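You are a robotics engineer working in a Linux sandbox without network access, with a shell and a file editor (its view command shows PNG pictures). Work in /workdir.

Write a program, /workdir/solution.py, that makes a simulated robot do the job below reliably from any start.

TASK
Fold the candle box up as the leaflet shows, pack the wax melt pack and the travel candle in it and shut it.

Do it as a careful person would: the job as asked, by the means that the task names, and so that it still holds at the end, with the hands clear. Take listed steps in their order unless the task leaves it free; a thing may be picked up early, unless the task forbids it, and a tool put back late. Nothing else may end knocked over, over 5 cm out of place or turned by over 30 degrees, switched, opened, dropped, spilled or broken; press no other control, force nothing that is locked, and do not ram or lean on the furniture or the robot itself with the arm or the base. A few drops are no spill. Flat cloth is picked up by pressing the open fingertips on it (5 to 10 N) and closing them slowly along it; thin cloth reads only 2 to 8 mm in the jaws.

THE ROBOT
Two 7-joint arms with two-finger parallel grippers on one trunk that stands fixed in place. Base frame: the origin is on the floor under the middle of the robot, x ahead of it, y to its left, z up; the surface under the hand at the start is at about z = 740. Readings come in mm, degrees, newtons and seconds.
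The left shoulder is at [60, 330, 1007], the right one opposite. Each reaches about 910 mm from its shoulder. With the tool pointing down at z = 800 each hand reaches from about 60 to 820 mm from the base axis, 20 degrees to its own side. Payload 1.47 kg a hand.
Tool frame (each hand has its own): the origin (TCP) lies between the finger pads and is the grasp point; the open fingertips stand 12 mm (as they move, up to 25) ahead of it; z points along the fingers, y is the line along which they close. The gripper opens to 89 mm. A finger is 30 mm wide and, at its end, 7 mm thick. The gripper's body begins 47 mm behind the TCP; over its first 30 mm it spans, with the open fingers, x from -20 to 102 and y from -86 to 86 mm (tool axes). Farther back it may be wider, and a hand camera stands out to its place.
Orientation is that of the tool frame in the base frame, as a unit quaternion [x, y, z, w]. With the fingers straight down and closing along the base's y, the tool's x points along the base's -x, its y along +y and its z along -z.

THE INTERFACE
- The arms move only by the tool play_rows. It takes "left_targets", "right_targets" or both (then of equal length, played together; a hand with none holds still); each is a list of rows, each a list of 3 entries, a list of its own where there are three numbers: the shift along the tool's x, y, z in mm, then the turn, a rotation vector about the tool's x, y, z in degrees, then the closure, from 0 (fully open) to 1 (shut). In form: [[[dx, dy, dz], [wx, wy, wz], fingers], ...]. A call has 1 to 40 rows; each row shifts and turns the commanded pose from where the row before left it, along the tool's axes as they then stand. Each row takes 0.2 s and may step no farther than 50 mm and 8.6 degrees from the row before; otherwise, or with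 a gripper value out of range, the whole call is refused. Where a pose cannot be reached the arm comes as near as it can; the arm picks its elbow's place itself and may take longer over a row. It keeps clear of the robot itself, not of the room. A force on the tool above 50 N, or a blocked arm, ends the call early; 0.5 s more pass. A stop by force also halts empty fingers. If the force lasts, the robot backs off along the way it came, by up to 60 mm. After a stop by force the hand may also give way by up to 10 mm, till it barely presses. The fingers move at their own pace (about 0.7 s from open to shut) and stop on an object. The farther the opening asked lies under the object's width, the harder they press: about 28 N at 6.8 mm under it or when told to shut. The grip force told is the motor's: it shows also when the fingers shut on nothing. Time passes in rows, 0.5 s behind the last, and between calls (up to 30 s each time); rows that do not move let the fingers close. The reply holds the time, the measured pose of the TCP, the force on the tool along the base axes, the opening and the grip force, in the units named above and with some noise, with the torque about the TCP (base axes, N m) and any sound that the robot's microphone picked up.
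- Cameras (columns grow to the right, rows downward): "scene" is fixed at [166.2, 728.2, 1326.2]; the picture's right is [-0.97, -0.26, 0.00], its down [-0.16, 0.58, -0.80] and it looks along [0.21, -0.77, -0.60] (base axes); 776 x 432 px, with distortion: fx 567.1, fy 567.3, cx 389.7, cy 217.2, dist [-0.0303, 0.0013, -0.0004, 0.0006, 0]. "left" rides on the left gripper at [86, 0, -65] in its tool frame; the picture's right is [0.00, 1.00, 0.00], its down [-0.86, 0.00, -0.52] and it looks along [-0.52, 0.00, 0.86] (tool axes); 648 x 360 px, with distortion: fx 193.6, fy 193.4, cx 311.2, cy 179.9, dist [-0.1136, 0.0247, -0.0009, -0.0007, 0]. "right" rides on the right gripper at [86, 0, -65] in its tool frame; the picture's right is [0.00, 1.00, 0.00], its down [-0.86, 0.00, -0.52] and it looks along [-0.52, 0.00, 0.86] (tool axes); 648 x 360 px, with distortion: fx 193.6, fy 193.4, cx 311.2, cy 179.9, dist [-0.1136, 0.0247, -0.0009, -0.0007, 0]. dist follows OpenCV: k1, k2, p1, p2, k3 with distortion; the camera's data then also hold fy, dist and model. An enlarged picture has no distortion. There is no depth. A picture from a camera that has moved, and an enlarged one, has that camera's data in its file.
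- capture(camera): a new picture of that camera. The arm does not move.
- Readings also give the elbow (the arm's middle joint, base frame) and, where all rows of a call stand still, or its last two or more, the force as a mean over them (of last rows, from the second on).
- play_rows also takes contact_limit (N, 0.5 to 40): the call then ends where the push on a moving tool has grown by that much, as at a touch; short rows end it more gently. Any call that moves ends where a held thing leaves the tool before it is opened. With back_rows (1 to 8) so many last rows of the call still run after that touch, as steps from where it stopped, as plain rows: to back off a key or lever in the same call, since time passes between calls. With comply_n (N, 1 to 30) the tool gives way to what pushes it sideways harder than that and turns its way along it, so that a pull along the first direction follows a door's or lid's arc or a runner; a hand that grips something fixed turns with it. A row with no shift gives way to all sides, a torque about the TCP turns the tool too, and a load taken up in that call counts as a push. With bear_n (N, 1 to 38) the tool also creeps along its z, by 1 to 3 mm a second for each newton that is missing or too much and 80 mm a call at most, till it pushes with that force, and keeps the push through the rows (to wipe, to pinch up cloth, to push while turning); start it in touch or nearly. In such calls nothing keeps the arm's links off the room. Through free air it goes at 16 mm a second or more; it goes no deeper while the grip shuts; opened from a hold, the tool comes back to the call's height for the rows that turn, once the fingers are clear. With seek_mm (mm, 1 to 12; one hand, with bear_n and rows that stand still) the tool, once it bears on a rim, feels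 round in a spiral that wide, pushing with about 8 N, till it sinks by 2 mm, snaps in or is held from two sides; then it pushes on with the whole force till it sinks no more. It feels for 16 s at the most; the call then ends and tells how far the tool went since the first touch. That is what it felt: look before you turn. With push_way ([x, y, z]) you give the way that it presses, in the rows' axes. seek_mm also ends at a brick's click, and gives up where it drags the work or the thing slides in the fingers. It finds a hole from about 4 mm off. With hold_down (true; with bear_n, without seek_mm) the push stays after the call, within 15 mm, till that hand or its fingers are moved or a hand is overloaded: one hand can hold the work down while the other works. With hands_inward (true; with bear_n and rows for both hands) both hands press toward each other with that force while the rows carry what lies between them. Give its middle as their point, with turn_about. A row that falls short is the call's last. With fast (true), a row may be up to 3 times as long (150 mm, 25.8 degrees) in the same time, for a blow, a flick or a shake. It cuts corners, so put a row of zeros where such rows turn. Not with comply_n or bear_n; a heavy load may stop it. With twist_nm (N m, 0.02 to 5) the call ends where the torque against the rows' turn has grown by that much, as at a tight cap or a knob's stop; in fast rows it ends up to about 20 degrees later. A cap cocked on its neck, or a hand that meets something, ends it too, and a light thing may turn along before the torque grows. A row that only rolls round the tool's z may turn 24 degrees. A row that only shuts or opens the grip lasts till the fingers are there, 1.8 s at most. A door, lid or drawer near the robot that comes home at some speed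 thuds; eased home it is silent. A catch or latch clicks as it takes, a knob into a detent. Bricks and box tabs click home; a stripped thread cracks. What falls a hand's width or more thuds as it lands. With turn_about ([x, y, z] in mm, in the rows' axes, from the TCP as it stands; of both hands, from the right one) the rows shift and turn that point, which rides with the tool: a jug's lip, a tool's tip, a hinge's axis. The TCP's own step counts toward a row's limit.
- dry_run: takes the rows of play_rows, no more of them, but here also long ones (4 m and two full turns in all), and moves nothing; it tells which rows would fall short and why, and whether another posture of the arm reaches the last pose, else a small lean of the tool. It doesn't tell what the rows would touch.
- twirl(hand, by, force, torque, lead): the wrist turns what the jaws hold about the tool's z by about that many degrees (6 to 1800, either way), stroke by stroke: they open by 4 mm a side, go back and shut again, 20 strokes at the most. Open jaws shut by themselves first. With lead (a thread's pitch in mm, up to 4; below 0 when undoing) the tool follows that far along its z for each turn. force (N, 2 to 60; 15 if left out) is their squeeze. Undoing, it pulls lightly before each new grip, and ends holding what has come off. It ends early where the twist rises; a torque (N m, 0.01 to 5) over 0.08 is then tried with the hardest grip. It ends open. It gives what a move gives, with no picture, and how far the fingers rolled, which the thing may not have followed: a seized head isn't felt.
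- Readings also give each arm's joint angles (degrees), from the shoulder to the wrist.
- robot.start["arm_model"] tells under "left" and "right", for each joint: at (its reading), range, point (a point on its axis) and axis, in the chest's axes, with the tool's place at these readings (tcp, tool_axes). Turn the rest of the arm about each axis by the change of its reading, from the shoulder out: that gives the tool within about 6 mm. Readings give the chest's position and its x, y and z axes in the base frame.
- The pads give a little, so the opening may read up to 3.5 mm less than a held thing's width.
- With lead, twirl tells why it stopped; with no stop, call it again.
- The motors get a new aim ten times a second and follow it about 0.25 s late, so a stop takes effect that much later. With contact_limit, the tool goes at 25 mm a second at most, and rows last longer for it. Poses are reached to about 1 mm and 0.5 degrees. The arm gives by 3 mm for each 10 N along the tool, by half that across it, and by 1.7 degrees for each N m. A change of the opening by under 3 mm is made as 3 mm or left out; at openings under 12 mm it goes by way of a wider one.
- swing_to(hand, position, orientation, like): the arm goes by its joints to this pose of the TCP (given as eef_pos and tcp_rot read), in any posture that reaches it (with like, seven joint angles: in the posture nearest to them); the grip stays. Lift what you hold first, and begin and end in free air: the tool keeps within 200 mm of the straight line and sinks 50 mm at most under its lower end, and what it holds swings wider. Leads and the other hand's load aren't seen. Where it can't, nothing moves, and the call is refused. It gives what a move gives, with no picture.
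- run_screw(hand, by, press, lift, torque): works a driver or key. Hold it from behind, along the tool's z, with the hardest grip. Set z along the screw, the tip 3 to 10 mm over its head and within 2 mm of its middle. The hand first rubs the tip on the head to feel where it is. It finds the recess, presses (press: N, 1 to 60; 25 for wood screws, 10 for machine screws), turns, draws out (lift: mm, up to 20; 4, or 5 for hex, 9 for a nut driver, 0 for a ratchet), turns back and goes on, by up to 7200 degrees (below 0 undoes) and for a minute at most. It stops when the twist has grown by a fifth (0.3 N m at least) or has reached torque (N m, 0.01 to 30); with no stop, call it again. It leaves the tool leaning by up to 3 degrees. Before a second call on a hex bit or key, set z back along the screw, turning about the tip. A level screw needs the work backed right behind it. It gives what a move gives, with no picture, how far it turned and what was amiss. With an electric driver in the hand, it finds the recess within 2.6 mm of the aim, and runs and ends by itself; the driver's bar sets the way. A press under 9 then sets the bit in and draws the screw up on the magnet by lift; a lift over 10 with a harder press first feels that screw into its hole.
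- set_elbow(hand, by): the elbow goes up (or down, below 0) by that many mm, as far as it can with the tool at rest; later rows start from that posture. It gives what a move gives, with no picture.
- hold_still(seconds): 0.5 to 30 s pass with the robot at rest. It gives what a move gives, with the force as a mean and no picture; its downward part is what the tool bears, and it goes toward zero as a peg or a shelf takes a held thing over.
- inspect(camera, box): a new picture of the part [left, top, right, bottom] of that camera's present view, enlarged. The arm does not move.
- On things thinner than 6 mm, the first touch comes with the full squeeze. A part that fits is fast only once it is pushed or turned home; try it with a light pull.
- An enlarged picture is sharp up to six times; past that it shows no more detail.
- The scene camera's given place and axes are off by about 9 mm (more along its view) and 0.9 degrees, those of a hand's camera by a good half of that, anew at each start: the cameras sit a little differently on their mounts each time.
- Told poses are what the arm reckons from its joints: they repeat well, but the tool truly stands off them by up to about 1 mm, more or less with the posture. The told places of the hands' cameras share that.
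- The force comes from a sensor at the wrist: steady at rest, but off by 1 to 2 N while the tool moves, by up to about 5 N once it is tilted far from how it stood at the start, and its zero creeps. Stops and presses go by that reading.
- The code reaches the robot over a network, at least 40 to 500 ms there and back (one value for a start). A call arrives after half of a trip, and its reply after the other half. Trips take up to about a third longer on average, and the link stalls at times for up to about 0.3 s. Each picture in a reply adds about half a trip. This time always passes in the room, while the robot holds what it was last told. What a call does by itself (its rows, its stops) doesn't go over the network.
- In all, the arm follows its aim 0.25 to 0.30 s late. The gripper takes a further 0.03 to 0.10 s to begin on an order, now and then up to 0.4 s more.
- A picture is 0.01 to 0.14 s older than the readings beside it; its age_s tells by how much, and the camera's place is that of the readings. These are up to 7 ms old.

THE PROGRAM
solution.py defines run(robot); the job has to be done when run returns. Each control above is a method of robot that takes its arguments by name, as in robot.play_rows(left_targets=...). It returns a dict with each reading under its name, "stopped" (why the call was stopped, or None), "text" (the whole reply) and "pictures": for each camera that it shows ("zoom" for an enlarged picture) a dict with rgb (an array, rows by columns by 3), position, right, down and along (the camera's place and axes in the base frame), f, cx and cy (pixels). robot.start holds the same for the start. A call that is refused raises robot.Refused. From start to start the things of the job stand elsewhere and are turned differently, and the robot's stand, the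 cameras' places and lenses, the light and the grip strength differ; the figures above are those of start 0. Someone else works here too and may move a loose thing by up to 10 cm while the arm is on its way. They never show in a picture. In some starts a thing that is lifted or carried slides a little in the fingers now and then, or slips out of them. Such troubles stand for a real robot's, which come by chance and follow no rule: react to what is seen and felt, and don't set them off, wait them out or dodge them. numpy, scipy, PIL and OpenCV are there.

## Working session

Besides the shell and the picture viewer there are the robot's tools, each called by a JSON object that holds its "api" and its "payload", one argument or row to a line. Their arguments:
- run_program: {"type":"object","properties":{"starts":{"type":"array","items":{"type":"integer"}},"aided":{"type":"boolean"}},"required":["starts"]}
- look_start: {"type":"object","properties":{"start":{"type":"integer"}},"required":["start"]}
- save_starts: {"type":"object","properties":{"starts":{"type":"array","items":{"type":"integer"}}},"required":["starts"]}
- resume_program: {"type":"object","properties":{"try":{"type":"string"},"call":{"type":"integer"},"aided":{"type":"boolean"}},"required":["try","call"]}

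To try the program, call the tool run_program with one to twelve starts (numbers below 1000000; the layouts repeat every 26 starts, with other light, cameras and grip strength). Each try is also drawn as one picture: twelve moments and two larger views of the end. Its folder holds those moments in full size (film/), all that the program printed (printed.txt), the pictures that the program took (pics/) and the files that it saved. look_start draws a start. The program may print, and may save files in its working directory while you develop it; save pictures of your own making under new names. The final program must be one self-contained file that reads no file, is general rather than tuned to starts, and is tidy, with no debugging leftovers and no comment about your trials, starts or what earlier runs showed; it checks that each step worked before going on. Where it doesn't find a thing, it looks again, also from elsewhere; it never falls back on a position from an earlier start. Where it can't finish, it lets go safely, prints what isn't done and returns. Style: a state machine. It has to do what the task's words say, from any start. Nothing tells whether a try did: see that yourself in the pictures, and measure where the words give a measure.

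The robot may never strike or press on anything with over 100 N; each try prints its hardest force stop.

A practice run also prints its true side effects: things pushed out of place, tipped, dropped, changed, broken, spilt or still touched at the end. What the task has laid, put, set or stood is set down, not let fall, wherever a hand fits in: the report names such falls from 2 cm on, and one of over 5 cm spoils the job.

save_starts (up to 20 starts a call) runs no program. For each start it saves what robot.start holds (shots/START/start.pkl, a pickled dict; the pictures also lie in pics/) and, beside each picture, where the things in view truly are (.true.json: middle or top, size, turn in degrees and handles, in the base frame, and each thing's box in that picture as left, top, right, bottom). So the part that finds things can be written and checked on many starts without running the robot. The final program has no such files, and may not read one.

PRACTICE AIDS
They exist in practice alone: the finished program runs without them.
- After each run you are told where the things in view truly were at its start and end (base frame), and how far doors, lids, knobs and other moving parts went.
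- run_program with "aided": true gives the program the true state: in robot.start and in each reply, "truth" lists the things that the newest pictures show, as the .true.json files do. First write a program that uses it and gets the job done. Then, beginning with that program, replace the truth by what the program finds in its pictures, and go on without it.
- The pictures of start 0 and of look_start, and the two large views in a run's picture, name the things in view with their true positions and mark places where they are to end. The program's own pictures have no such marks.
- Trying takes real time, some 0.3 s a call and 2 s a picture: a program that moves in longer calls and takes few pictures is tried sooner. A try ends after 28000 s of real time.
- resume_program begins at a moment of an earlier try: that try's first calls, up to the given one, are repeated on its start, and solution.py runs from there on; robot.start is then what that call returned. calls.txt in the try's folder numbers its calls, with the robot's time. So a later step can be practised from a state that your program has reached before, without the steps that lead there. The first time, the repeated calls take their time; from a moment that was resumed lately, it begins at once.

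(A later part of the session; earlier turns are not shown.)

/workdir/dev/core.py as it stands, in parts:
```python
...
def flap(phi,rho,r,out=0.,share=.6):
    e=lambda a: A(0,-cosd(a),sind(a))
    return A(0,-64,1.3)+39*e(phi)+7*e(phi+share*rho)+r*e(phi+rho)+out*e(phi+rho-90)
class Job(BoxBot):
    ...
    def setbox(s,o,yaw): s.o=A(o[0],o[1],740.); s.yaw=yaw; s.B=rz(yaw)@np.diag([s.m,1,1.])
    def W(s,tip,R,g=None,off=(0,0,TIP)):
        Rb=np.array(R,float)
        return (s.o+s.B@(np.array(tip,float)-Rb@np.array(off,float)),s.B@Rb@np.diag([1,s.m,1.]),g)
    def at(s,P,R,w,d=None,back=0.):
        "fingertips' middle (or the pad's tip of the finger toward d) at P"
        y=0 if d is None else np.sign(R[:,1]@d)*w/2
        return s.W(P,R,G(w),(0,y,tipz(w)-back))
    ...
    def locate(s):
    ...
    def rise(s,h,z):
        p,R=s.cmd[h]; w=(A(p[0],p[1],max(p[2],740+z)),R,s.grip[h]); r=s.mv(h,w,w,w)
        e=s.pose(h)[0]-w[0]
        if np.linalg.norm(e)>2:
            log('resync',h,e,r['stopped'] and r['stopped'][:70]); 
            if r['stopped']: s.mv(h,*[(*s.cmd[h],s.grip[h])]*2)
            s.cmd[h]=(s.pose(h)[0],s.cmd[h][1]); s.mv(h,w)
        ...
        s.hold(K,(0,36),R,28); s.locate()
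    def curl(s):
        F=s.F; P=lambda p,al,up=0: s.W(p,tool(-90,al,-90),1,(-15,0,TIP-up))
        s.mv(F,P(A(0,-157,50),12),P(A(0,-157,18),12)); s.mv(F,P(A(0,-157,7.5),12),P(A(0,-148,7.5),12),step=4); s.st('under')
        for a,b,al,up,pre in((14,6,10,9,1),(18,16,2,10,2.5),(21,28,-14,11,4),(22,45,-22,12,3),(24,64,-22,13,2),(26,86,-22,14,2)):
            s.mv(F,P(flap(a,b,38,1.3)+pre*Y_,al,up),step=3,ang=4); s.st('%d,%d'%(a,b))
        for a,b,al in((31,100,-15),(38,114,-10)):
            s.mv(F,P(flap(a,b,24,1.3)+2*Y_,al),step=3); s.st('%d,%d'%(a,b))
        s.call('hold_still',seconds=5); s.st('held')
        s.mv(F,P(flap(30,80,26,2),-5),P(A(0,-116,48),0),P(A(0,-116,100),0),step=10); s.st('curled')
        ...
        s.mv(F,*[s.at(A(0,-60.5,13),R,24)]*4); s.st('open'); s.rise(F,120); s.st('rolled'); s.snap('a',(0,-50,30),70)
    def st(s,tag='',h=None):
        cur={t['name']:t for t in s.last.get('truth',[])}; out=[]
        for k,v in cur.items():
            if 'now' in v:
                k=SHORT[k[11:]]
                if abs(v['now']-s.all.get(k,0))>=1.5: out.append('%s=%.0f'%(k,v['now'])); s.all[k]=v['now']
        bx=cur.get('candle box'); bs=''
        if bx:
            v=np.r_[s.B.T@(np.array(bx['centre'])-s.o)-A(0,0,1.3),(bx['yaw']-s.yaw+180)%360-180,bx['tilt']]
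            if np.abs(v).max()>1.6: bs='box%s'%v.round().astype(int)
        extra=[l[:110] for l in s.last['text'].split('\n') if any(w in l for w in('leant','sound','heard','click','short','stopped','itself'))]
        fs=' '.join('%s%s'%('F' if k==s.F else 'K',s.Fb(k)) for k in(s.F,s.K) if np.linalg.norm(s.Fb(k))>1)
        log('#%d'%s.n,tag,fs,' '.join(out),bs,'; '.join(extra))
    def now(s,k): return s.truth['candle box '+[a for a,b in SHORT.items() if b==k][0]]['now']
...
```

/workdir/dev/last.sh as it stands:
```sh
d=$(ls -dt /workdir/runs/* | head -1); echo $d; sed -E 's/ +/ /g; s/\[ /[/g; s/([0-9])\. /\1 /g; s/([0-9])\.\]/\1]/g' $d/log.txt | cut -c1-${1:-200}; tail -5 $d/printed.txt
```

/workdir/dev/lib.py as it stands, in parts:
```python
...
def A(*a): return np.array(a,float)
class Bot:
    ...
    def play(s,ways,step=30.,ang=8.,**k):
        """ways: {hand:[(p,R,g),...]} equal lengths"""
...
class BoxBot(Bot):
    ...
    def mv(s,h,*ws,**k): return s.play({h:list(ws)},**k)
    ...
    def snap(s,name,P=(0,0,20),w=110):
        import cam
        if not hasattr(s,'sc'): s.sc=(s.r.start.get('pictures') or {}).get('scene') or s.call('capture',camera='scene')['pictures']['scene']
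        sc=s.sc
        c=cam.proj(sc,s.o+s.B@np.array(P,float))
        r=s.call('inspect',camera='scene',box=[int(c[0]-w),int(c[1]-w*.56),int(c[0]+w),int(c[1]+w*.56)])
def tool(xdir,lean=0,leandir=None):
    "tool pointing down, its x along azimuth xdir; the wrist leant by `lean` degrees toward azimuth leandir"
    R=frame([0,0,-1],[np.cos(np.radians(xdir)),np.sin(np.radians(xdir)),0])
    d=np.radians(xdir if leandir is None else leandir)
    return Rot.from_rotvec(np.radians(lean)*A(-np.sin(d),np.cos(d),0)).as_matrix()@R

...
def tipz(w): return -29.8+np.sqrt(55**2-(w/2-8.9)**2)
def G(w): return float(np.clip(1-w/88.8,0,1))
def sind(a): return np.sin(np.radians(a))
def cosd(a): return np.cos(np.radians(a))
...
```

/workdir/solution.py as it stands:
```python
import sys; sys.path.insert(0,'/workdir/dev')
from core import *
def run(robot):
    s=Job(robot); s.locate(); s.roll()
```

View /workdir/runs/033_start8/film.png

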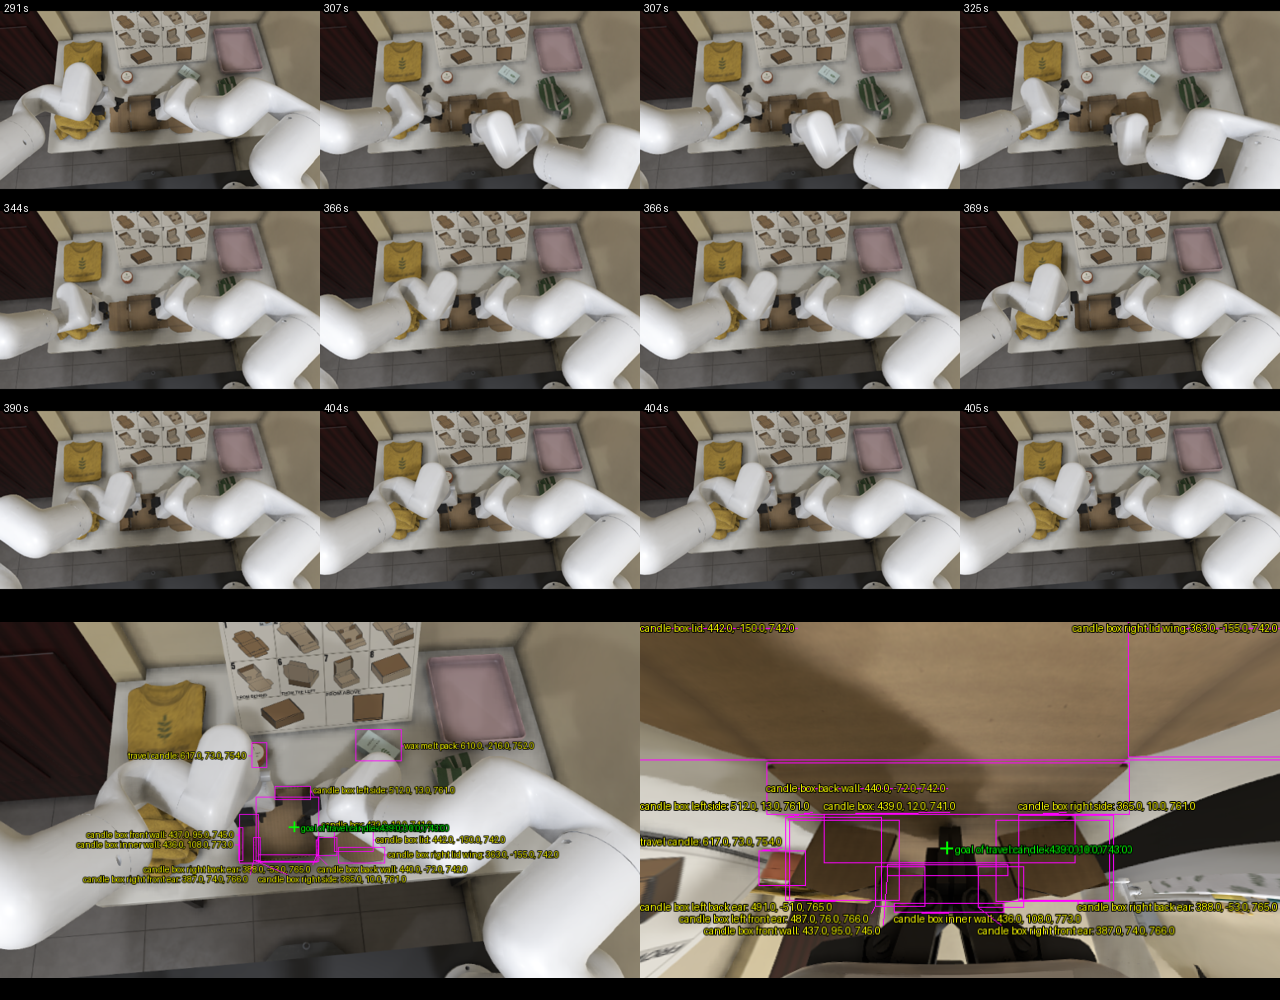

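View /workdir/start0/pics/000_scene.png

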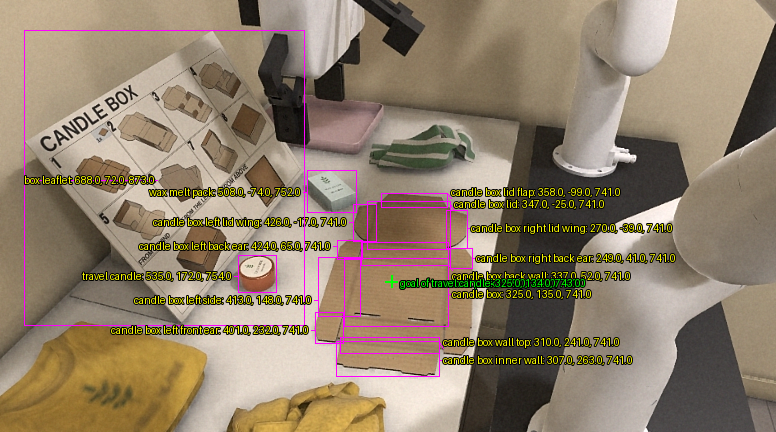

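```bash
cd /workdir; for r in 030 031 032 033; do echo == $r; sed -E 's/ +/ /g; s/\[ /[/g; s/([0-9])\. /\1 /g; s/([0-9])\.\]/\1]/g' runs/${r}_start8/log.txt | sed -E 's/K\[[^]]* 2[0-9](\.[0-9])? *\]//' | cut -c1-200; done; cat runs/030_start8/solution.py
```

```text
== 030
locate [432 8.5] 180.1 6
#7 hold F[5.6 -2.5 18.5] LFE=83 RFE=82 RS=78 RBE=83 LS=78 LBE=83 
locate [433 8] 180.0 5
#11 pinched 3.1 F[5.3 -1 17.6] K[-4 0.2 1.2] 
#12 lifted F[4.8 -1.4 17.4] K[0.8 14 12.1] FW=28 box[2 -7 31 -1 28] 
#17 precreased FW=10 box[3 -1 1 0 0] 
#22 hold  box[1 -2 0 0 0] 
locate [432.1 10.3] 180.3 6
#27 peak F[-0.5 -4.5 0.5]  IW=10 WT=14 FW=98 RFE=131 LFE=126 LS=75 RS=76 box[-2 -1 0 0 0] 
#28 held F[-0.3 -3.5 0.4]  LS=72 box[-2 -1 0 0 0] 
#31 folded  IW=2 WT=1 LS=71 RS=74 FW=52 RFE=83 LFE=83 box[-3 -2 0 0 0] 
#32 behind  box[-3 -2 0 1 0] 
#33 upright F[-0 -1.6 -0.5]  IW=4 WT=5 FW=92 RFE=95 LFE=94 box[-3 -2 0 1 0] 
#34 f30 F[0.8 -1.7 3.6]  IW=12 WT=14 FW=98 RFE=119 LFE=115 RS=72 box[-3 -2 0 1 0] 
#35 f60 F[-0.3 -1.3 3.7]  WT=35 FW=99 RFE=122 LFE=120 LS=68 RS=69 box[-3 -2 0 1 0] 
#36 f90 F[-0.3 1.4 7.4]  WT=47 IW=14 RFE=127 LFE=127 box[-3 -2 0 1 0] 
#39 down F[-0.4 0.8 5.2]  WT=49 IW=10 RFE=125 LFE=125 box[-3 -2 0 1 0] 
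#40 ps15 w34.7/38.1 F[-0.4 -3 4.1]  IW=8 WT=47 RFE=127 box[-3 -2 0 1 0] 
#41 ps30 w32.3/36.0 F[0.5 -3.9 8 ]  WT=44 IW=6 FW=103 RFE=140 LFE=138 box[-3 -2 0 1 0] 
#42 ps45 w28.3/33.2 F[1.6 -4.1 12.9]  WT=40 IW=4 FW=105 LFE=145 RFE=147 LS=67 RS=67 box[-3 -2 0 1 0] 
#43 ps60 w22.9/30.8 F[1.7 -3.3 15.8]  WT=43 FW=107 LFE=149 RFE=149 LS=65 RS=65 box[-3 -2 0 1 0] 
#44 ps72 w17.9/30.8 F[3.8 -0.9 20.6]  LFE=146 RFE=146 box[-3 -2 0 1 0] 
#45 ps82 w13.3/30.8 F[2.6 1.9 21 ]  LFE=142 RFE=142 box[-3 -2 0 1 0] 
#46 shut 31.5 F[3.1 2.9 21 ]  WT=49 FW=103 LFE=133 RFE=133 RS=64 box[-4 -2 0 1 0] 
#47 open F[0.8 2.3 19.2]  WT=51 FW=101 LFE=130 RFE=130 LS=67 RS=67 box[-4 -2 0 1 0] 
#48 rolled  IW=2 WT=28 FW=74 RFE=87 LFE=87 box[-4 -2 0 1 0] stopped in row 3 (left hand): the held thing left the tool; the commanded pose is now the measured one
== 031
locate [432 8.5] 180.1 6
#7 hold F[5.6 -2.5 18.5] LFE=83 RFE=82 RS=78 RBE=83 LS=78 LBE=83 
locate [433 8] 180.0 5
#11 pinched 3.1 F[5.6 -1.7 18.8] K[-5.1 -0.5 0 ] 
#12 lifted F[5 -1.3 18.2] K[-3.2 5.8 2.1] FW=9 box[1 0 10 -1 9] 
#13 lifted F[4.9 -1.8 17.8] K[-1.6 10.1 7 ] FW=19 box[2 -3 21 -1 19] 
#14 lifted F[4.2 -1.8 16.4] K[1.2 15.4 12.8] FW=29 box[2 -7 31 -1 29] 
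#19 precreased FW=10 box[4 -2 1 0 0] 
#24 hold  box[2 -4 0 0 0] 
locate [431.7 12 ] 180.5 6
#27 under F[2.6 -6.8 12.6]  
#28 13,8 F[0.1 -3.4 0.6]  FW=13 
#29 17,18 F[0.2 -7.8 2.3]  IW=4 WT=5 FW=18 
#30 22,40 F[0.6 -5 3.2]  IW=13 WT=14 FW=30 
#31 26,64 F[-0.9 -2 0.9]  IW=9 WT=11 FW=53 
#32 30,80 F[0.5 -1.6 0.7]  FW=64 box[-2 -1 0 1 0] 
#33 35,96 F[0.2 -1.3 0.3]  IW=8 WT=9 FW=72 RFE=84 box[-2 -1 0 1 0] 
#34 40,112 F[0.5 -2.1 0.9]  IW=2 WT=4 FW=84 RFE=88 LFE=88 box[-2 -1 0 1 0] 
#35 held F[-0.6 -1.8 0.4]  box[-3 -1 0 1 0] 
#36 curled  WT=1 FW=47 RFE=83 LFE=84 box[-3 -1 0 1 0] 
== 032
locate [432 8.5] 180.1 6
resync right [-0.9 -1.4 -13.3] None
#8 hold F[5.1 -2.5 16.3] LFE=83 RFE=82 RS=78 RBE=83 LS=78 LBE=83 
locate [432.8 8 ] 180.2 5
#12 pinched 2.8 F[6.1 -2.4 18.7] K[-3.1 -0.7 -0.1] 
#13 lifted F[5.5 -2.1 18.1] K[0.3 3.3 2.5] WT=2 FW=26 box[0 -8 32 0 28] 
resync left [-1.3 0.1 -8 ] None
#19 precreased WT=0 FW=10 box[0 -2 1 1 0] 
#24 hold  box[-1 -2 0 0 0] 
locate [434.2 10.3] 180.4 6
#27 under F[-0.3 -0.8 2.5]  
#28 14,6 F[0.7 -5.6 0.9]  FW=12 box[-2 -1 0 1 0] 
#29 18,16 F[0.3 -9.1 2.5]  IW=5 WT=6 FW=16 box[-2 -1 0 1 0] 
#30 21,28 F[0.5 -9.7 5 ]  IW=11 WT=12 FW=18 box[-2 -1 0 1 0] 
#31 22,45 F[-0.3 -6 4.2]  IW=15 WT=32 FW=15 box[-2 0 0 1 0] 
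#32 24,64 F[-0.5 -2.8 3 ]  WT=57 FW=14 box[-2 0 0 1 0] 
#33 26,86 F[0.3 -1.7 2.2]  IW=12 WT=85 box[-3 0 0 1 0] 
#34 31,100 F[0.7 -1.7 1.1]  WT=95 FW=19 box[-3 -1 0 1 0] 
#35 38,114 F[0.4 -1.9 1.1]  IW=10 WT=108 FW=22 box[-3 -1 0 1 0] 
#36 held F[-0.3 -1.8 0.8]  box[-3 -1 0 1 0] 
#37 curled  IW=2 WT=62 FW=10 box[-4 -1 0 1 0] 
locate [437.9 11 ] 180.8 6
#39 behind  
#40 30,72  
#41 45,84  
#42 60,88  
#43 74,88  
#44 85,90  
#45 down  
#46 ps15 w34.7/34.6  
#47 ps30 w32.3/31.8  
#48 ps45 w28.3/28.0  
#49 ps60 w22.9/22.8  
#50 ps72 w17.9/17.8  
#51 ps82 w13.3/12.9  
#52 shut 0.0  
#53 open  
#54 rolled  
== 033
locate [437.9 11 ] 180.8 6
#2 behind  IW=2 RBE=83 LBE=82 WT=62 FW=10 RS=78 LS=78 RFE=82 LFE=83 
#3 12,70  WT=80 FW=13 
#4 22,88 F[-0.6 -0.8 0.5]  IW=4 WT=91 FW=16 
#5 36,96 F[-0.5 -1.2 0.6]  WT=101 
#6 50,98 F[0.5 -1.1 0.8]  
#7 63,98 F[0.3 -1.1 1 ]  FW=14 
#8 75,98 F[-0.2 -0.8 1.3]  WT=97 FW=12 
#9 85,96 F[-0.4 -1.3 1.7]  WT=99 
#10 down F[-0.5 -0.9 2 ]  IW=6 WT=115 
#11 ps15 w32.8/33.6 F[0.6 -1.5 1.4]  RFE=95 LFE=95 FW=18 WT=126 
#12 ps30 w30.6/30.4 F[-0.7 -0.4 2.3]  FW=12 WT=135 
#13 ps45 w26.9/26.2 F[-0.2 0.3 3 ]  LFE=98 RFE=98 FW=7 WT=143 
#14 ps60 w21.9/21.7 F[-0.2 0.8 2.6]  LFE=102 RFE=102 WT=149 
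#15 ps72 w17.3/17.1 F[-0.1 0.8 2.9]  RFE=104 LFE=104 WT=151 
#16 ps82 w13.1/13.3 F[-0.1 1.1 3 ]  WT=153 
#17 shut 0.0 F[-0.2 -1.4 3 ]  FW=10 WT=157 LFE=113 RFE=113 
#18 open F[0 0.3 1.8]  FW=4 RFE=106 LFE=106 
#19 rolled  IW=1 LFE=84 RFE=83 WT=93 FW=9 
import sys; sys.path.insert(0,'/workdir/dev')
from core import *
def run(robot):
    s=Job(robot); s.locate(); s.rise(s.K,110)
    s.front_up()
    if s.now('FW')>15: s.roll()
```

```bash
cd /workdir; python - <<'E'
s=open('dev/core.py').read()
a=s.index('    def curl(s):'); b=s.index("    def st(s,tag")
new='''    def grab(s,h,y,lean,cam):
        "pinch the near wall upright"
        R=tool(cam,lean,cam); z=5+15*sind(lean)
        P=lambda dz,w,x=69: s.at(A(x,y,z+dz),R,w)
        s.mv(h,P(100,30,74)); s.mv(h,P(45,30,74)); s.mv(h,P(0,30,73),step=12); s.mv(h,P(0,0,69),P(0,0),P(0,0)); s.st('grabbed %.1f'%s.last[h+'_grip_width'])
        return P
    def front(s):
        F,K=s.F,s.K
        T=lambda y,z,al,w=0,dy=6.5: s.W(A(0,y,z),tool(180,al,-90),G(w),(0,np.sign(tool(180)[1,1])*(w/2+dy),tipz(w)))
        s.mv(F,T(-165,90,30))
        P=s.grab(K,12,18,90); s.locate()
        s.mv(K,P(36,0),step=10); s.st('lifted')
        s.mv(F,T(-165,30,30)); s.mv(F,T(-165,9,30),T(-146,9,30),step=6); s.st('under')
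        s.mv(K,P(0,0),P(-3,0),P(-3,0),step=8); s.st('lowered')
        def Q(th,al):
            e=A(0,-cosd(th),sind(th)); r=np.interp(th,[10,30,60,90],[80,74,70,70]); out=1.3+np.interp(th+al,[0,90,127],[6.5,6.5,0])*0
            p=A(0,-64,1.3)+r*e+out*A(0,-sind(th),-cosd(th)); return T(p[1],p[2],al)
        for a,b in((10,30),(30,60),(60,90)):
            s.mv(F,*[Q(t,np.interp(t,[50,90],[30,15])) for t in np.linspace(a,b,7)[1:]]); s.st('th%d'%b)
        for rho in (20,40,60,80):
            p=flap(90,rho,24,1.3,1); w=max(0,(p[1]+70-6.5*(rho<70))/cosd(15)); dy=6.5 if rho<70 else 3
            s.mv(F,*[T(p[1],p[2],15,w,dy)]*3); s.st('rho%d'%rho)
        for ps in (0,15,30,45,60,72,82):
            al=np.interp(ps,[15,60],[15,0]); y=-57+25*cosd(ps)+1.3*sind(ps); w=(y+65.3)/cosd(al)
            s.mv(F,*[T(y,40.3-25*sind(ps)+1.3*cosd(ps),al,w,0)]*3); s.st('ps%d w%.1f/%.1f'%(ps,w,s.last[F+'_grip_width']))
        R=tool(180)
        s.mv(F,*[s.at(A(0,-60.5,13),R,0)]*4); s.st('shut %.1f'%s.last[F+'_grip_width'])
        s.mv(F,*[s.at(A(0,-60.5,13),R,24)]*4); s.st('open'); s.rise(F,120); s.st('rolled'); s.snap('a',(0,-50,30),70)
'''
open('dev/core.py','w').write(s[:a]+new+s[b:])
E
cat > solution.py <<'E'
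import sys; sys.path.insert(0,'/workdir/dev')
from core import *
def run(robot):
    s=Job(robot); s.locate(); s.rise(s.K,110)
    s.front()
E
cd dev; python -c "
from core import *
print(tool(180),tool(180,30,-90))"
```

```text
[[-1.  0.  0.]
 [ 0.  1.  0.]
 [ 0.  0. -1.]] [[-1.   0.  -0. ]
 [ 0.   0.9  0.5]
 [ 0.   0.5 -0.9]]
```

{"api": "resume_program", "payload": {
  "try": "026_start8",
  "call": 108,
  "aided": true
}}

```text
start 8: the program ran to its end; ended at 346 s after 32 calls; force stops 0; side effects: candle box is still touched; candle box right side is still touched; picture: runs/034_start8/film.png
truly, at the start (base frame, mm): candle box middle [436.0, -4.0, 741.0], turned 170.0 degrees; wax melt pack middle [610.0, -216.0, 752.0], turned 137.0 degrees; candle box inside top [436.0, -6.0, 743.0], turned 170.0 degrees; travel candle middle [617.0, 73.0, 754.0], turned -82.0 degrees; candle box lid middle [407.0, -164.0, 741.0], turned to -0.0 degrees (shut 90.0, open 0.0); candle box lid flap middle [393.0, -237.0, 741.0], turned to 0.0 degrees (shut 90.0, open 0.0); candle box left lid wing middle [484.0, -181.0, 741.0], turned to 0.0 degrees (shut 90.0, open 0.0); candle box right lid wing middle [329.0, -152.0, 741.0], turned to 0.0 degrees (shut 90.0, open 0.0); candle box back wall middle [421.0, -87.0, 741.0], turned to -0.0 degrees (shut 90.0, open 0.0); candle box left back ear middle [508.0, -102.0, 741.0], turned to 0.0 degrees (shut 90.0, open 0.0); yellow t-shirt middle [440.0, 286.0, 768.0], its own corners (two of the hem, then the upper outer ends) [[377.0, 304.0, 742.0], [406.0, 217.0, 742.0], [436.0, 190.0, 741.0], [396.0, 368.0, 741.0]], the middle of its top edge [540.0, 265.0, 742.0], 20% lying open; candle box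 right back ear middle [334.0, -70.0, 741.0], turned to 0.0 degrees (shut 90.0, open 0.0); candle box inner wall middle [459.0, 123.0, 741.0], turned to 0.0 degrees (shut 90.0, open 0.0); candle box wall top middle [455.0, 101.0, 741.0], turned to 0.0 degrees (shut 90.0, open 0.0); candle box right front ear middle [364.0, 95.0, 741.0], turned to -0.0 degrees (shut 90.0, open 0.0); candle box front wall middle [451.0, 78.0, 741.0], turned to -0.0 degrees (shut 90.0, open 0.0)
truly, at the end (base frame, mm): candle box middle [430.0, 7.0, 742.0], turned -180.0 degrees; wax melt pack middle [610.0, -216.0, 752.0], turned 137.0 degrees; candle box inside top [430.0, 5.0, 743.0], turned -180.0 degrees; travel candle middle [617.0, 73.0, 754.0], turned -82.0 degrees; candle box right side middle [361.0, 7.0, 761.0], turned to 90.2 degrees (shut 90.0, open 0.0); candle box right back ear middle [383.0, -57.0, 761.0], turned to 82.7 degrees (shut 90.0, open 0.0); candle box right front ear middle [385.0, 71.0, 761.0], turned to 82.4 degrees (shut 90.0, open 0.0); candle box back wall middle [430.0, -77.0, 741.0], turned to 0.0 degrees (shut 90.0, open 0.0); candle box left front ear middle [479.0, 71.0, 765.0], turned to 83.4 degrees (shut 90.0, open 0.0); candle box front wall middle [430.0, 91.0, 742.0], turned to 1.0 degrees (shut 90.0, open 0.0); candle box wall top middle [430.0, 114.0, 742.0], turned to 1.4 degrees (shut 90.0, open 0.0); candle box left back ear middle [481.0, -56.0, 765.0], turned to 82.5 degrees (shut 90.0, open 0.0); candle box inner wall middle [430.0, 136.0, 744.0], turned to 1.1 degrees (shut 90.0, open 0.0); candle box left side middle [503.0, 7.0, 761.0], turned to 78.1 degrees (shut 90.0, open 0.0); candle box right lid wing middle [352.0, -158.0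, 742.0], turned to 1.3 degrees (shut 90.0, open 0.0); candle box lid middle [430.0, -155.0, 742.0], turned to 0.0 degrees (shut 90.0, open 0.0)
truly, parts that move: candle box lid turns from 90 (shut) to 0 (open) degrees: -0 at the start, -0 to -0 on the way, 0 at the end; candle box lid flap turns from 90 (shut) to 0 (open) degrees: 0 at the start, 0 to 0 on the way, 0 at the end; candle box left lid wing turns from 90 (shut) to 0 (open) degrees: 0 at the start, 0 to 0 on the way, 0 at the end; candle box right lid wing turns from 90 (shut) to 0 (open) degrees: 0 at the start, 0 to 1.3 on the way, 1.3 at the end; candle box back wall turns from 90 (shut) to 0 (open) degrees: -0 at the start, -0 to -0 on the way, 0 at the end; candle box left back ear turns from 90 (shut) to 0 (open) degrees: 0 at the start, 0 to 82.6 on the way, 82.5 at the end; candle box right back ear turns from 90 (shut) to 0 (open) degrees: 0 at the start, 0 to 82.7 on the way, 82.7 at the end; candle box inner wall turns from 90 (shut) to 0 (open) degrees: 0 at the start, 0 to 1.1 on the way, 1.1 at the end
```

```bash
cd /workdir; sh dev/last.sh 230
```

```text
/workdir/runs/034_start8
locate [432 8.5] 180.1 6
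resync right [-1.3 -1.2 -13 ] None
#8 grabbed 2.8 RS=90 RBE=83 RFE=82 LBE=83 LS=78 LFE=83 
locate [431 8] 180.0 5
#10 lifted RS=78 box[2 1 21 0 13] 
#12 under F[-0.7 -1.4 0.8] K[0.3 1.5 0 ] box[2 1 21 0 13] 
#13 lowered F[0.1 0.2 1.3] K[0.9 1.5 6.2] RS=90 
#14 th30 K[0.1 0.9 5.6] 
#15 th60 K[-0.7 0.5 3.4] 
#16 th90 K[-0.3 0.8 4.4] 
#17 rho20 K[-0 0.9 5 ] 
#18 rho40 K[-0.2 1 4.9] 
#19 rho60 K[-0.6 0.5 4.5] 
#20 rho80 K[-0 1.2 4.7] 
#21 ps0 w34.5/34.6 K[-0.3 0.7 3.9] 
#22 ps15 w33.9/34.6 K[-0.2 0.8 4 ] 
#23 ps30 w31.1/30.8 K[0.3 1.3 4.5] 
#24 ps45 w27.0/26.9 K[0.1 1.2 4 ] 
#25 ps60 w21.9/22.0 K[0.2 1.1 3.5] 
#26 ps72 w17.3/16.8 K[1.2 2.8 6.8] 
#27 ps82 w13.1/12.9 K[0.1 0.7 4 ] 
#28 shut 0.0 K[0.2 0.9 4.5] 
#29 open K[0.7 1.6 4.6] 
#30 rolled K[0.3 1.2 4.2] 
```

```bash
cd /workdir; python - <<'E'
s=open('dev/core.py').read()
a=s.index('        T=lambda y,z,al,w=0'); b=s.index("        for rho in (20")
new='''        T=lambda y,z,al,w=0,dy=6.5,back=0: s.W(A(0,y,z),tool(180,al,-90),G(w),(0,w/2+dy,tipz(w)-back))
        s.mv(F,T(-165,90,30))
        P=s.grab(K,12,18,90); s.locate()
        s.mv(K,P(55,0),step=12); s.st('lifted')
        s.mv(F,T(-165,30,30)); s.mv(F,T(-165,8,30),T(-144,8,30),step=8); s.st('under')
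        s.play({K:[P(0,0),P(-3,0)],F:[T(-136,8,30)]*2},step=8); s.st('lowered')
        def Q(th,al):
            p=A(0,-64,1.3)+72*A(0,-cosd(th),sind(th))+1.3*A(0,-sind(th),-cosd(th)); return T(p[1],p[2],al,0,13,8.5)
        for a,b in((14,30),(30,60),(60,90)):
            s.mv(F,*[Q(t,np.interp(t,[50,90],[30,15])) for t in np.linspace(a,b,7)[1:]]); s.st('th%d'%b)
        if s.now('FW')<50: return
'''
open('dev/core.py','w').write(s[:a]+new+s[b:])
E
```

```text
(no output)
```

{"api": "resume_program", "payload": {
  "try": "026_start8",
  "call": 108,
  "aided": true
}}

```text
start 8: the program ran to its end; ended at 347 s after 32 calls; force stops 0; side effects: candle box is still touched; candle box right side is still touched; picture: runs/035_start8/film.png
truly, at the start (base frame, mm): candle box middle [436.0, -4.0, 741.0], turned 170.0 degrees; wax melt pack middle [610.0, -216.0, 752.0], turned 137.0 degrees; candle box inside top [436.0, -6.0, 743.0], turned 170.0 degrees; travel candle middle [617.0, 73.0, 754.0], turned -82.0 degrees; candle box lid middle [407.0, -164.0, 741.0], turned to -0.0 degrees (shut 90.0, open 0.0); candle box lid flap middle [393.0, -237.0, 741.0], turned to 0.0 degrees (shut 90.0, open 0.0); candle box left lid wing middle [484.0, -181.0, 741.0], turned to 0.0 degrees (shut 90.0, open 0.0); candle box right lid wing middle [329.0, -152.0, 741.0], turned to 0.0 degrees (shut 90.0, open 0.0); candle box back wall middle [421.0, -87.0, 741.0], turned to -0.0 degrees (shut 90.0, open 0.0); candle box left back ear middle [508.0, -102.0, 741.0], turned to 0.0 degrees (shut 90.0, open 0.0); yellow t-shirt middle [440.0, 286.0, 768.0], its own corners (two of the hem, then the upper outer ends) [[377.0, 304.0, 742.0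], [406.0, 217.0, 742.0], [436.0, 190.0, 741.0], [396.0, 368.0, 741.0]], the middle of its top edge [540.0, 265.0, 742.0], 20% lying open; candle box right back ear middle [334.0, -70.0, 741.0], turned to 0.0 degrees (shut 90.0, open 0.0); candle box inner wall middle [459.0, 123.0, 741.0], turned to 0.0 degrees (shut 90.0, open 0.0); candle box wall top middle [455.0, 101.0, 741.0], turned to 0.0 degrees (shut 90.0, open 0.0); candle box right front ear middle [364.0, 95.0, 741.0], turned to -0.0 degrees (shut 90.0, open 0.0); candle box front wall middle [451.0, 78.0, 741.0], turned to -0.0 degrees (shut 90.0, open 0.0)
truly, at the end (base frame, mm): candle box middle [430.0, 6.0, 742.0], turned -180.0 degrees; wax melt pack middle [610.0, -216.0, 752.0], turned 137.0 degrees; candle box inside top [430.0, 5.0, 743.0], turned -180.0 degrees; travel candle middle [617.0, 73.0, 754.0], turned -82.0 degrees; candle box right side middle [361.0, 6.0, 761.0], turned to 90.2 degrees (shut 90.0, open 0.0); candle box right back ear middle [383.0, -58.0, 761.0], turned to 82.7 degrees (shut 90.0, open 0.0); candle box inner wall middle [429.0, 78.0, 789.0], turned to 68.0 degrees (shut 90.0, open 0.0); candle box right front ear middle [384.0, 68.0, 761.0], turned to 87.0 degrees (shut 90.0, open 0.0); candle box wall top middle [429.0, 95.0, 776.0], turned to 29.7 degrees (shut 90.0, open 0.0); candle box back wall middle [430.0, -78.0, 741.0], turned to 0.0 degrees (shut 90.0, open 0.0); candle box front wall middle [429.0, 82.0, 757.0], turned to 52.3 degrees (shut 90.0, open 0.0); candle box left front ear middle [478.0, 70.0, 765.0], turned to 83.5 degrees (shut 90.0, open 0.0); candle box left back ear middle [480.0, -57.0, 764.0], turned to 82.5 degrees (shut 90.0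, open 0.0); candle box left side middle [502.0, 7.0, 761.0], turned to 80.5 degrees (shut 90.0, open 0.0); candle box right lid wing middle [352.0, -159.0, 742.0], turned to 1.3 degrees (shut 90.0, open 0.0); candle box lid middle [430.0, -156.0, 742.0], turned to 0.0 degrees (shut 90.0, open 0.0)
truly, parts that move: candle box lid turns from 90 (shut) to 0 (open) degrees: -0 at the start, -0 to -0 on the way, 0 at the end; candle box lid flap turns from 90 (shut) to 0 (open) degrees: 0 at the start, 0 to 0 on the way, 0 at the end; candle box left lid wing turns from 90 (shut) to 0 (open) degrees: 0 at the start, 0 to 0 on the way, 0 at the end; candle box right lid wing turns from 90 (shut) to 0 (open) degrees: 0 at the start, 0 to 1.3 on the way, 1.3 at the end; candle box back wall turns from 90 (shut) to 0 (open) degrees: -0 at the start, -0 to 0.1 on the way, 0 at the end; candle box left back ear turns from 90 (shut) to 0 (open) degrees: 0 at the start, 0 to 82.6 on the way, 82.5 at the end; candle box right back ear turns from 90 (shut) to 0 (open) degrees: 0 at the start, 0 to 82.7 on the way, 82.7 at the end; candle box inner wall turns from 90 (shut) to 0 (open) degrees: 0 at the start, 0 to 121.9 on the way, 68 at the end
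```

```bash
cd /workdir; sh dev/last.sh 230
```

```text
/workdir/runs/035_start8
locate [432 8.5] 180.1 6
resync right [-0.9 -1.4 -13.3] None
#8 grabbed 2.8 RS=90 RBE=83 RFE=82 LBE=83 LS=78 LFE=83 
locate [431 7] 180.0 5
#10 lifted RS=71 box[4 1 32 0 20] 
#12 under F[0.3 -0.6 3.1] box[4 1 32 0 20] 
#13 lowered F[-0.8 -4.8 2.8] K[1.3 4.7 8.5] RS=90 IW=6 WT=7 FW=11 box[0 3 1 -1 0] 
#14 th30 F[-0.4 -3.1 0.3] K[0.8 4.1 7 ] IW=9 WT=10 FW=20 box[0 3 1 -1 0] 
#15 th60 F[0.3 -1.3 -0.6] K[0.2 3.3 6.5] WT=9 FW=51 RFE=87 box[0 3 1 -1 0] 
#16 th90 F[-0.5 -1 0.3] K[0.2 3.1 5.9] IW=6 FW=83 LFE=88 RFE=89 box[0 2 1 0 0] 
#17 rho20 F[-0.2 -1.9 -0.3] K[0.1 3 6.2] IW=8 WT=10 FW=91 LFE=92 box[0 2 1 0 0] 
#18 rho40 F[0.8 -2 4.2] K[-0.1 3.1 6.1] IW=13 WT=20 LFE=93 RFE=91 box[-1 2 0 -1 0] 
#19 rho60 F[0.5 -1.1 5 ] K[-0.1 2.9 5.9] WT=40 LFE=97 RFE=93 box[-1 2 0 -1 0] 
#20 rho80 F[1.8 0.4 7.8] K[-0.2 2.4 5.8] WT=50 IW=19 RFE=96 LFE=100 box[-1 2 0 -1 0] 
#21 ps0 w34.5/36.0 F[2.7 -0.9 9 ] K[-0.7 2.2 4.4] IW=30 box[-1 2 1 -1 0] 
#22 ps15 w33.9/36.8 F[3.4 -1.1 12.5] K[-0.6 2.3 4.7] WT=48 IW=47 LS=80 box[-1 2 0 -1 0] 
#23 ps30 w31.1/33.6 F[2.5 -1.3 10.1] K[-1.1 2 4.6] WT=44 IW=75 LFE=95 LS=82 box[-1 2 0 0 0] 
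#24 ps45 w27.0/30.8 F[3.9 -2.4 13.7] K[-1.8 2.5 3.8] IW=89 box[-1 2 1 -1 0] 
#25 ps60 w21.9/25.9 F[3.6 -2.4 15 ] K[-1.6 2.1 4.7] WT=47 IW=101 LFE=92 RFE=93 LS=84 box[-1 2 1 -1 0] 
#26 ps72 w17.3/18.9 F[0.5 -1.2 5.8] K[-1.7 2 4.9] IW=109 FW=89 LFE=90 RFE=90 box[0 2 1 0 0] 
#27 ps82 w13.1/14.3 F[0.6 0.2 4.4] K[-1.9 1.3 4.8] WT=49 IW=117 LS=86 box[0 2 0 0 0] 
#28 shut 9.1 F[1.5 -1.4 8.1] K[-2.8 0.7 2.7] WT=57 IW=122 FW=91 box[0 2 1 0 0] 
#29 open F[-0.1 1.7 1.5] K[-1.2 -0.7 2.6] WT=48 IW=115 box[2 0 1 0 0] 
#30 rolled K[-0.5 -0 4.6] IW=68 RFE=87 WT=30 FW=52 LFE=84 LS=80 
```

```bash
cd /workdir
cat > solution.py <<'E'
import sys; sys.path.insert(0,'/workdir/dev')
from core import *
def run(robot):
    s=Job(robot); s.setbox((431,7),180); F,K=s.F,s.K; s.st('begin')
    T=lambda y,z,al,w=0,dy=6.5,back=0: s.W(A(0,y,z),tool(180,al,-90),G(w),(0,w/2+dy,tipz(w)-back))
    s.mv(F,T(-50,54,5),T(-54,50,0),step=3); s.st('near hinge')
    for z in (46,43,40,37,34):
        s.mv(F,*[T(-53,z,0)]*3,step=3); s.st('z%d'%z)
    for y in (-57,-50,-57,-52):
        s.mv(F,*[T(y,35,0)]*3,step=3); s.st('y%d'%y)
    s.mv(F,T(-45,41,8),T(-36,41,15),step=3); s.st('out')
    for ps in (0,15,30,45,60,72,82):
        al=np.interp(ps,[15,60],[15,0]); y=-57+25*cosd(ps)+1.3*sind(ps); w=(y+65.3)/cosd(al)
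        s.mv(F,*[T(y,40.3-25*sind(ps)+1.3*cosd(ps),al,w,0)]*3); s.st('ps%d w%.1f/%.1f'%(ps,w,s.last[F+'_grip_width']))
    R=tool(180)
    s.mv(F,*[s.at(A(0,-60.5,17),R,0)]*4); s.st('shut %.1f'%s.last[F+'_grip_width'])
    for z in (13,9,5):
        s.mv(F,*[s.at(A(0,-60.5,z),R,0)]*3); s.st('drag %d %.1f'%(z,s.last[F+'_grip_width']))
    s.mv(F,*[s.at(A(0,-60.5,9),R,24)]*4); s.st('open'); s.rise(F,120); s.st('rolled'); s.snap('a',(0,-50,30),70)
E
```

```text
(no output)
```

{"api": "resume_program", "payload": {
  "try": "035_start8",
  "call": 127,
  "aided": true
}}

```text
start 8: the program ran to its end; ended at 370 s after 27 calls; force stops 0; side effects: candle box is still touched; candle box right side is still touched; picture: runs/036_start8/film.png
truly, at the start (base frame, mm): candle box middle [436.0, -4.0, 741.0], turned 170.0 degrees; wax melt pack middle [610.0, -216.0, 752.0], turned 137.0 degrees; candle box inside top [436.0, -6.0, 743.0], turned 170.0 degrees; travel candle middle [617.0, 73.0, 754.0], turned -82.0 degrees; candle box lid middle [407.0, -164.0, 741.0], turned to -0.0 degrees (shut 90.0, open 0.0); candle box lid flap middle [393.0, -237.0, 741.0], turned to 0.0 degrees (shut 90.0, open 0.0); candle box left lid wing middle [484.0, -181.0, 741.0], turned to 0.0 degrees (shut 90.0, open 0.0); candle box right lid wing middle [329.0, -152.0, 741.0], turned to 0.0 degrees (shut 90.0, open 0.0); candle box back wall middle [421.0, -87.0, 741.0], turned to -0.0 degrees (shut 90.0, open 0.0); candle box left back ear middle [508.0, -102.0, 741.0], turned to 0.0 degrees (shut 90.0, open 0.0); yellow t-shirt middle [440.0, 286.0, 768.0], its own corners (two of the hem, then the upper outer ends) [[377.0, 304.0, 742.0],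 [406.0, 217.0, 742.0], [436.0, 190.0, 741.0], [396.0, 368.0, 741.0]], the middle of its top edge [540.0, 265.0, 742.0], 20% lying open; candle box right back ear middle [334.0, -70.0, 741.0], turned to 0.0 degrees (shut 90.0, open 0.0); candle box inner wall middle [459.0, 123.0, 741.0], turned to 0.0 degrees (shut 90.0, open 0.0); candle box wall top middle [455.0, 101.0, 741.0], turned to 0.0 degrees (shut 90.0, open 0.0); candle box right front ear middle [364.0, 95.0, 741.0], turned to -0.0 degrees (shut 90.0, open 0.0); candle box front wall middle [451.0, 78.0, 741.0], turned to -0.0 degrees (shut 90.0, open 0.0)
truly, at the end (base frame, mm): candle box middle [430.0, 9.0, 742.0], turned -180.0 degrees; wax melt pack middle [610.0, -216.0, 752.0], turned 137.0 degrees; candle box inside top [430.0, 7.0, 743.0], turned -180.0 degrees; travel candle middle [617.0, 73.0, 754.0], turned -82.0 degrees; candle box right side middle [361.0, 8.0, 761.0], turned to 90.0 degrees (shut 90.0, open 0.0); candle box right back ear middle [384.0, -55.0, 761.0], turned to 82.7 degrees (shut 90.0, open 0.0); candle box inner wall middle [430.0, 80.0, 791.0], turned to 29.0 degrees (shut 90.0, open 0.0); candle box right front ear middle [385.0, 71.0, 761.0], turned to 86.9 degrees (shut 90.0, open 0.0); candle box wall top middle [430.0, 96.0, 776.0], turned to 58.0 degrees (shut 90.0, open 0.0); candle box back wall middle [431.0, -75.0, 742.0], turned to -0.2 degrees (shut 90.0, open 0.0); candle box front wall middle [430.0, 85.0, 757.0], turned to 52.5 degrees (shut 90.0, open 0.0); candle box left front ear middle [478.0, 73.0, 765.0], turned to 83.5 degrees (shut 90.0, open 0.0); candle box left back ear middle [481.0, -54.0, 764.0], turned to 82.5 degrees (shut 90.0,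 open 0.0); candle box left side middle [503.0, 9.0, 761.0], turned to 80.5 degrees (shut 90.0, open 0.0); candle box right lid wing middle [353.0, -157.0, 742.0], turned to 1.2 degrees (shut 90.0, open 0.0); candle box lid middle [432.0, -153.0, 742.0], turned to 0.0 degrees (shut 90.0, open 0.0)
truly, parts that move: candle box lid turns from 90 (shut) to 0 (open) degrees: -0 at the start, -0 to -0 on the way, 0 at the end; candle box lid flap turns from 90 (shut) to 0 (open) degrees: 0 at the start, 0 to 0 on the way, 0 at the end; candle box left lid wing turns from 90 (shut) to 0 (open) degrees: 0 at the start, 0 to 0 on the way, 0 at the end; candle box right lid wing turns from 90 (shut) to 0 (open) degrees: 0 at the start, 0 to 1.3 on the way, 1.2 at the end; candle box back wall turns from 90 (shut) to 0 (open) degrees: -0 at the start, -0.2 to 0.1 on the way, -0.2 at the end; candle box left back ear turns from 90 (shut) to 0 (open) degrees: 0 at the start, 0 to 82.6 on the way, 82.5 at the end; candle box right back ear turns from 90 (shut) to 0 (open) degrees: 0 at the start, 0 to 82.7 on the way, 82.7 at the end; candle box inner wall turns from 90 (shut) to 0 (open) degrees: 0 at the start, 0 to 59.1 on the way, 29 at the end
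```

```bash
cd /workdir; sh dev/last.sh 230
```

```text
/workdir/runs/036_start8
#0 begin F[0.5 -1.1 5 ] K[-0.1 2.9 5.9] RS=90 IW=13 WT=40 RBE=83 FW=91 LFE=97 RFE=93 LS=78 LBE=83 box[-1 2 0 -1 0] 
#1 near hinge F[0.4 -1.6 5.8] K[0.2 3.1 5.5] IW=8 WT=37 box[0 2 0 0 0] 
#2 z46 F[2.3 -2.7 10.3] K[-0.4 2.6 4.8] WT=42 box[0 2 0 0 0] 
#3 z43 F[3.3 -1.1 12.3] K[-0.7 2.4 5.4] WT=51 LFE=100 box[-1 2 0 0 0] 
#4 z40 F[5.6 -1.6 17.5] K[-2.4 1.7 2 ] WT=53 box[-1 2 1 0 0] 
#5 z37 F[5.2 -2.1 20.6] K[-2.2 2 3.4] WT=56 RFE=99 LFE=102 box[-1 2 1 0 0] 
#6 z34 F[4.2 0.9 18.3] K[-2.4 1.3 3.3] WT=87 IW=3 RFE=90 LS=88 box[-1 2 0 0 0] 
#7 y-57 F[4.6 -0.5 17.5] K[-2.5 1.6 2.5] WT=96 FW=83 LFE=91 box[-1 2 1 -1 0] 
#8 y-50 F[4.7 -2.1 16.8] K[-2.4 1.8 3 ] WT=94 IW=2 FW=91 LFE=98 LS=90 box[-1 2 1 -1 0] 
#9 y-57 F[3.9 -0.2 15.9] K[-2.4 1.6 3.4] WT=98 FW=83 LFE=89 box[-1 2 1 -1 0] 
#10 y-52 F[3.2 -0.9 16.5] K[-3.4 0.5 0.9] WT=96 FW=89 LFE=94 box[-1 2 1 -1 0] 
#11 out F[-1.4 -2.1 7.1] K[-2.2 1.7 4.3] WT=93 IW=5 FW=91 RFE=94 box[0 2 0 -1 0] 
#12 ps0 w34.5/36.4 F[0.2 0.1 4.7] K[-2.1 -0.5 1.9] WT=96 FW=80 LFE=89 RFE=89 
#13 ps15 w33.9/36.4 F[2.1 -0.2 9.4] K[-1.3 -0.1 4.5] IW=8 FW=84 LFE=94 
#14 ps30 w31.1/35.3 F[3.2 -0.3 12.1] K[-1.9 -0.1 3.2] IW=17 
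#15 ps45 w27.0/30.1 F[0.9 1.6 10.4] K[-2.3 -1 2.1] IW=31 FW=87 LS=92 
#16 ps60 w21.9/24.5 F[0.4 3.5 8.1] K[-1.8 -0.7 3.6] WT=98 IW=40 LFE=89 
#17 ps72 w17.3/24.5 F[1.7 6.1 11.4] K[-1.9 -1.2 3 ] 
#18 ps82 w13.1/24.5 F[0.7 8.5 11.7] K[-2.2 -1.9 2.9] 
#19 shut 24.5 F[2.7 10.1 12.1] K[-2.3 -3.2 2.8] box[1 -2 1 0 0] 
#20 drag 13 24.5 F[4.9 8.6 18.3] K[-2.6 -3.3 2.4] box[1 -2 1 0 0] 
#21 drag 9 21.3 F[1.4 2 3.6] K[-2.1 -1.4 -0.5] IW=36 box[1 -2 1 1 0] stopped in row 3 (left hand): the held thing left the tool; the commanded pose is now the measured one
#22 drag 5 0.0 F[4 17.9 24.2] K[-4.3 -8.5 -2.8] IW=59 LS=90 box[0 -7 1 1 0] 
#23 open F[-0.1 12.3 8.8] K[-2.7 -10.8 -1.6] IW=44 box[2 -10 1 2 0] 
resync left [0.5 2.8 -3 ] None
#25 rolled IW=29 RFE=87 WT=58 FW=52 LFE=84 LS=80 box[1 -2 1 0 0] 
```

View /workdir/runs/036_start8/film.png

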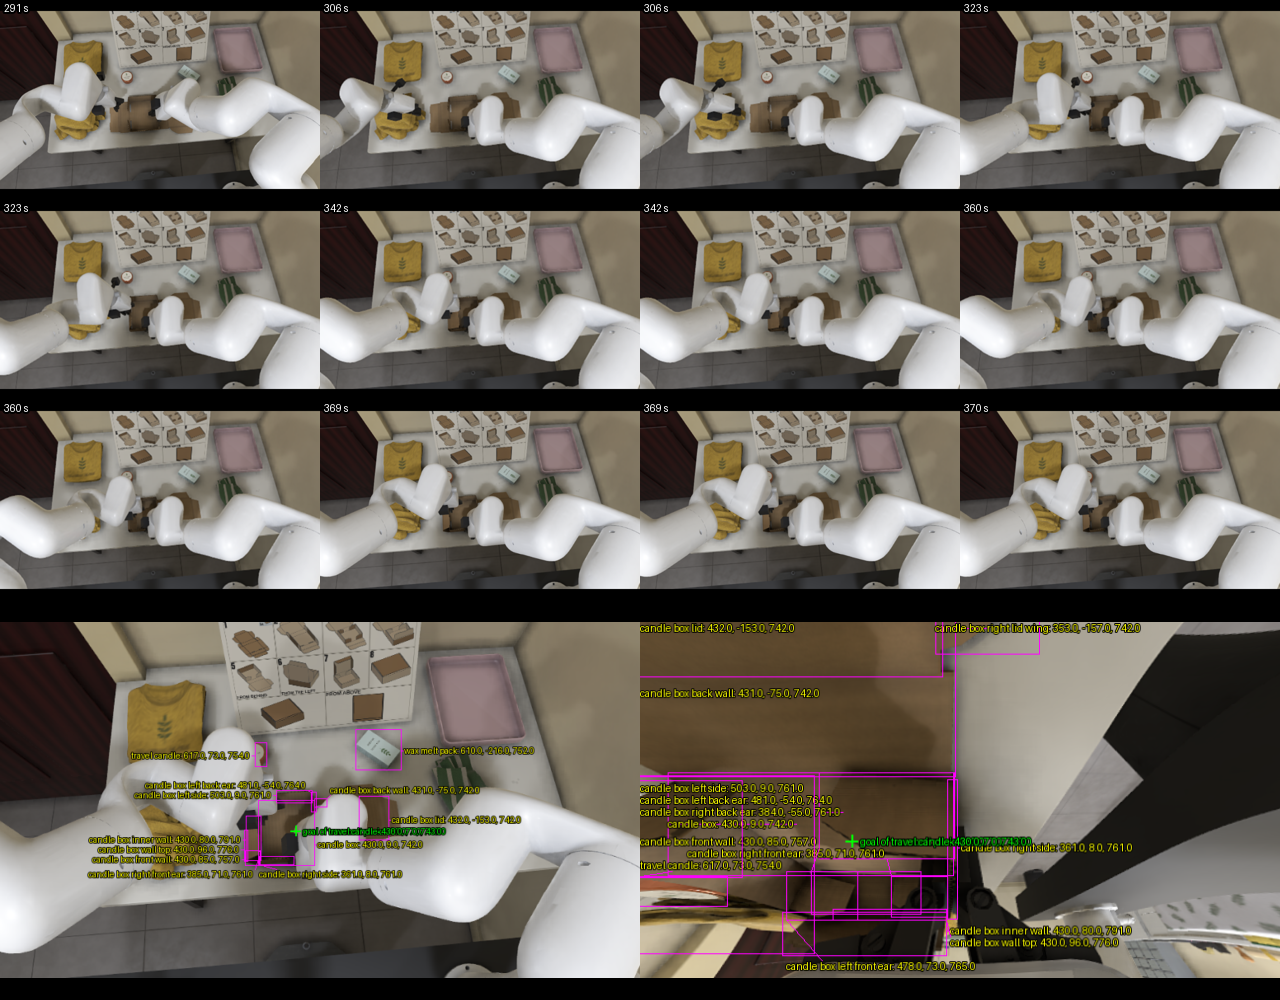

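```bash
cd /workdir; tail -32 runs/036_start8/calls.txt | cut -c1-330
```

```text
123 319.1 s play_rows
124 321.3 s play_rows
125 322.9 s play_rows
126 324.4 s play_rows
127 326.0 s play_rows
128 327.8 s play_rows
129 329.6 s play_rows
130 331.1 s play_rows
131 332.7 s play_rows
132 334.3 s play_rows
133 335.8 s play_rows
134 337.6 s play_rows
135 339.6 s play_rows
136 341.7 s play_rows
137 343.4 s play_rows
138 345.7 s play_rows
139 347.2 s play_rows
140 348.8 s play_rows
141 350.4 s play_rows
142 352.0 s play_rows
143 353.6 s play_rows
144 355.2 s play_rows
145 356.8 s play_rows
146 358.5 s play_rows
147 360.2 s play_rows
148 362.0 s play_rows
149 363.5 s play_rows
150 365.3 s play_rows
151 367.3 s play_rows
152 368.5 s play_rows
153 368.9 s capture
154 369.5 s inspect
```

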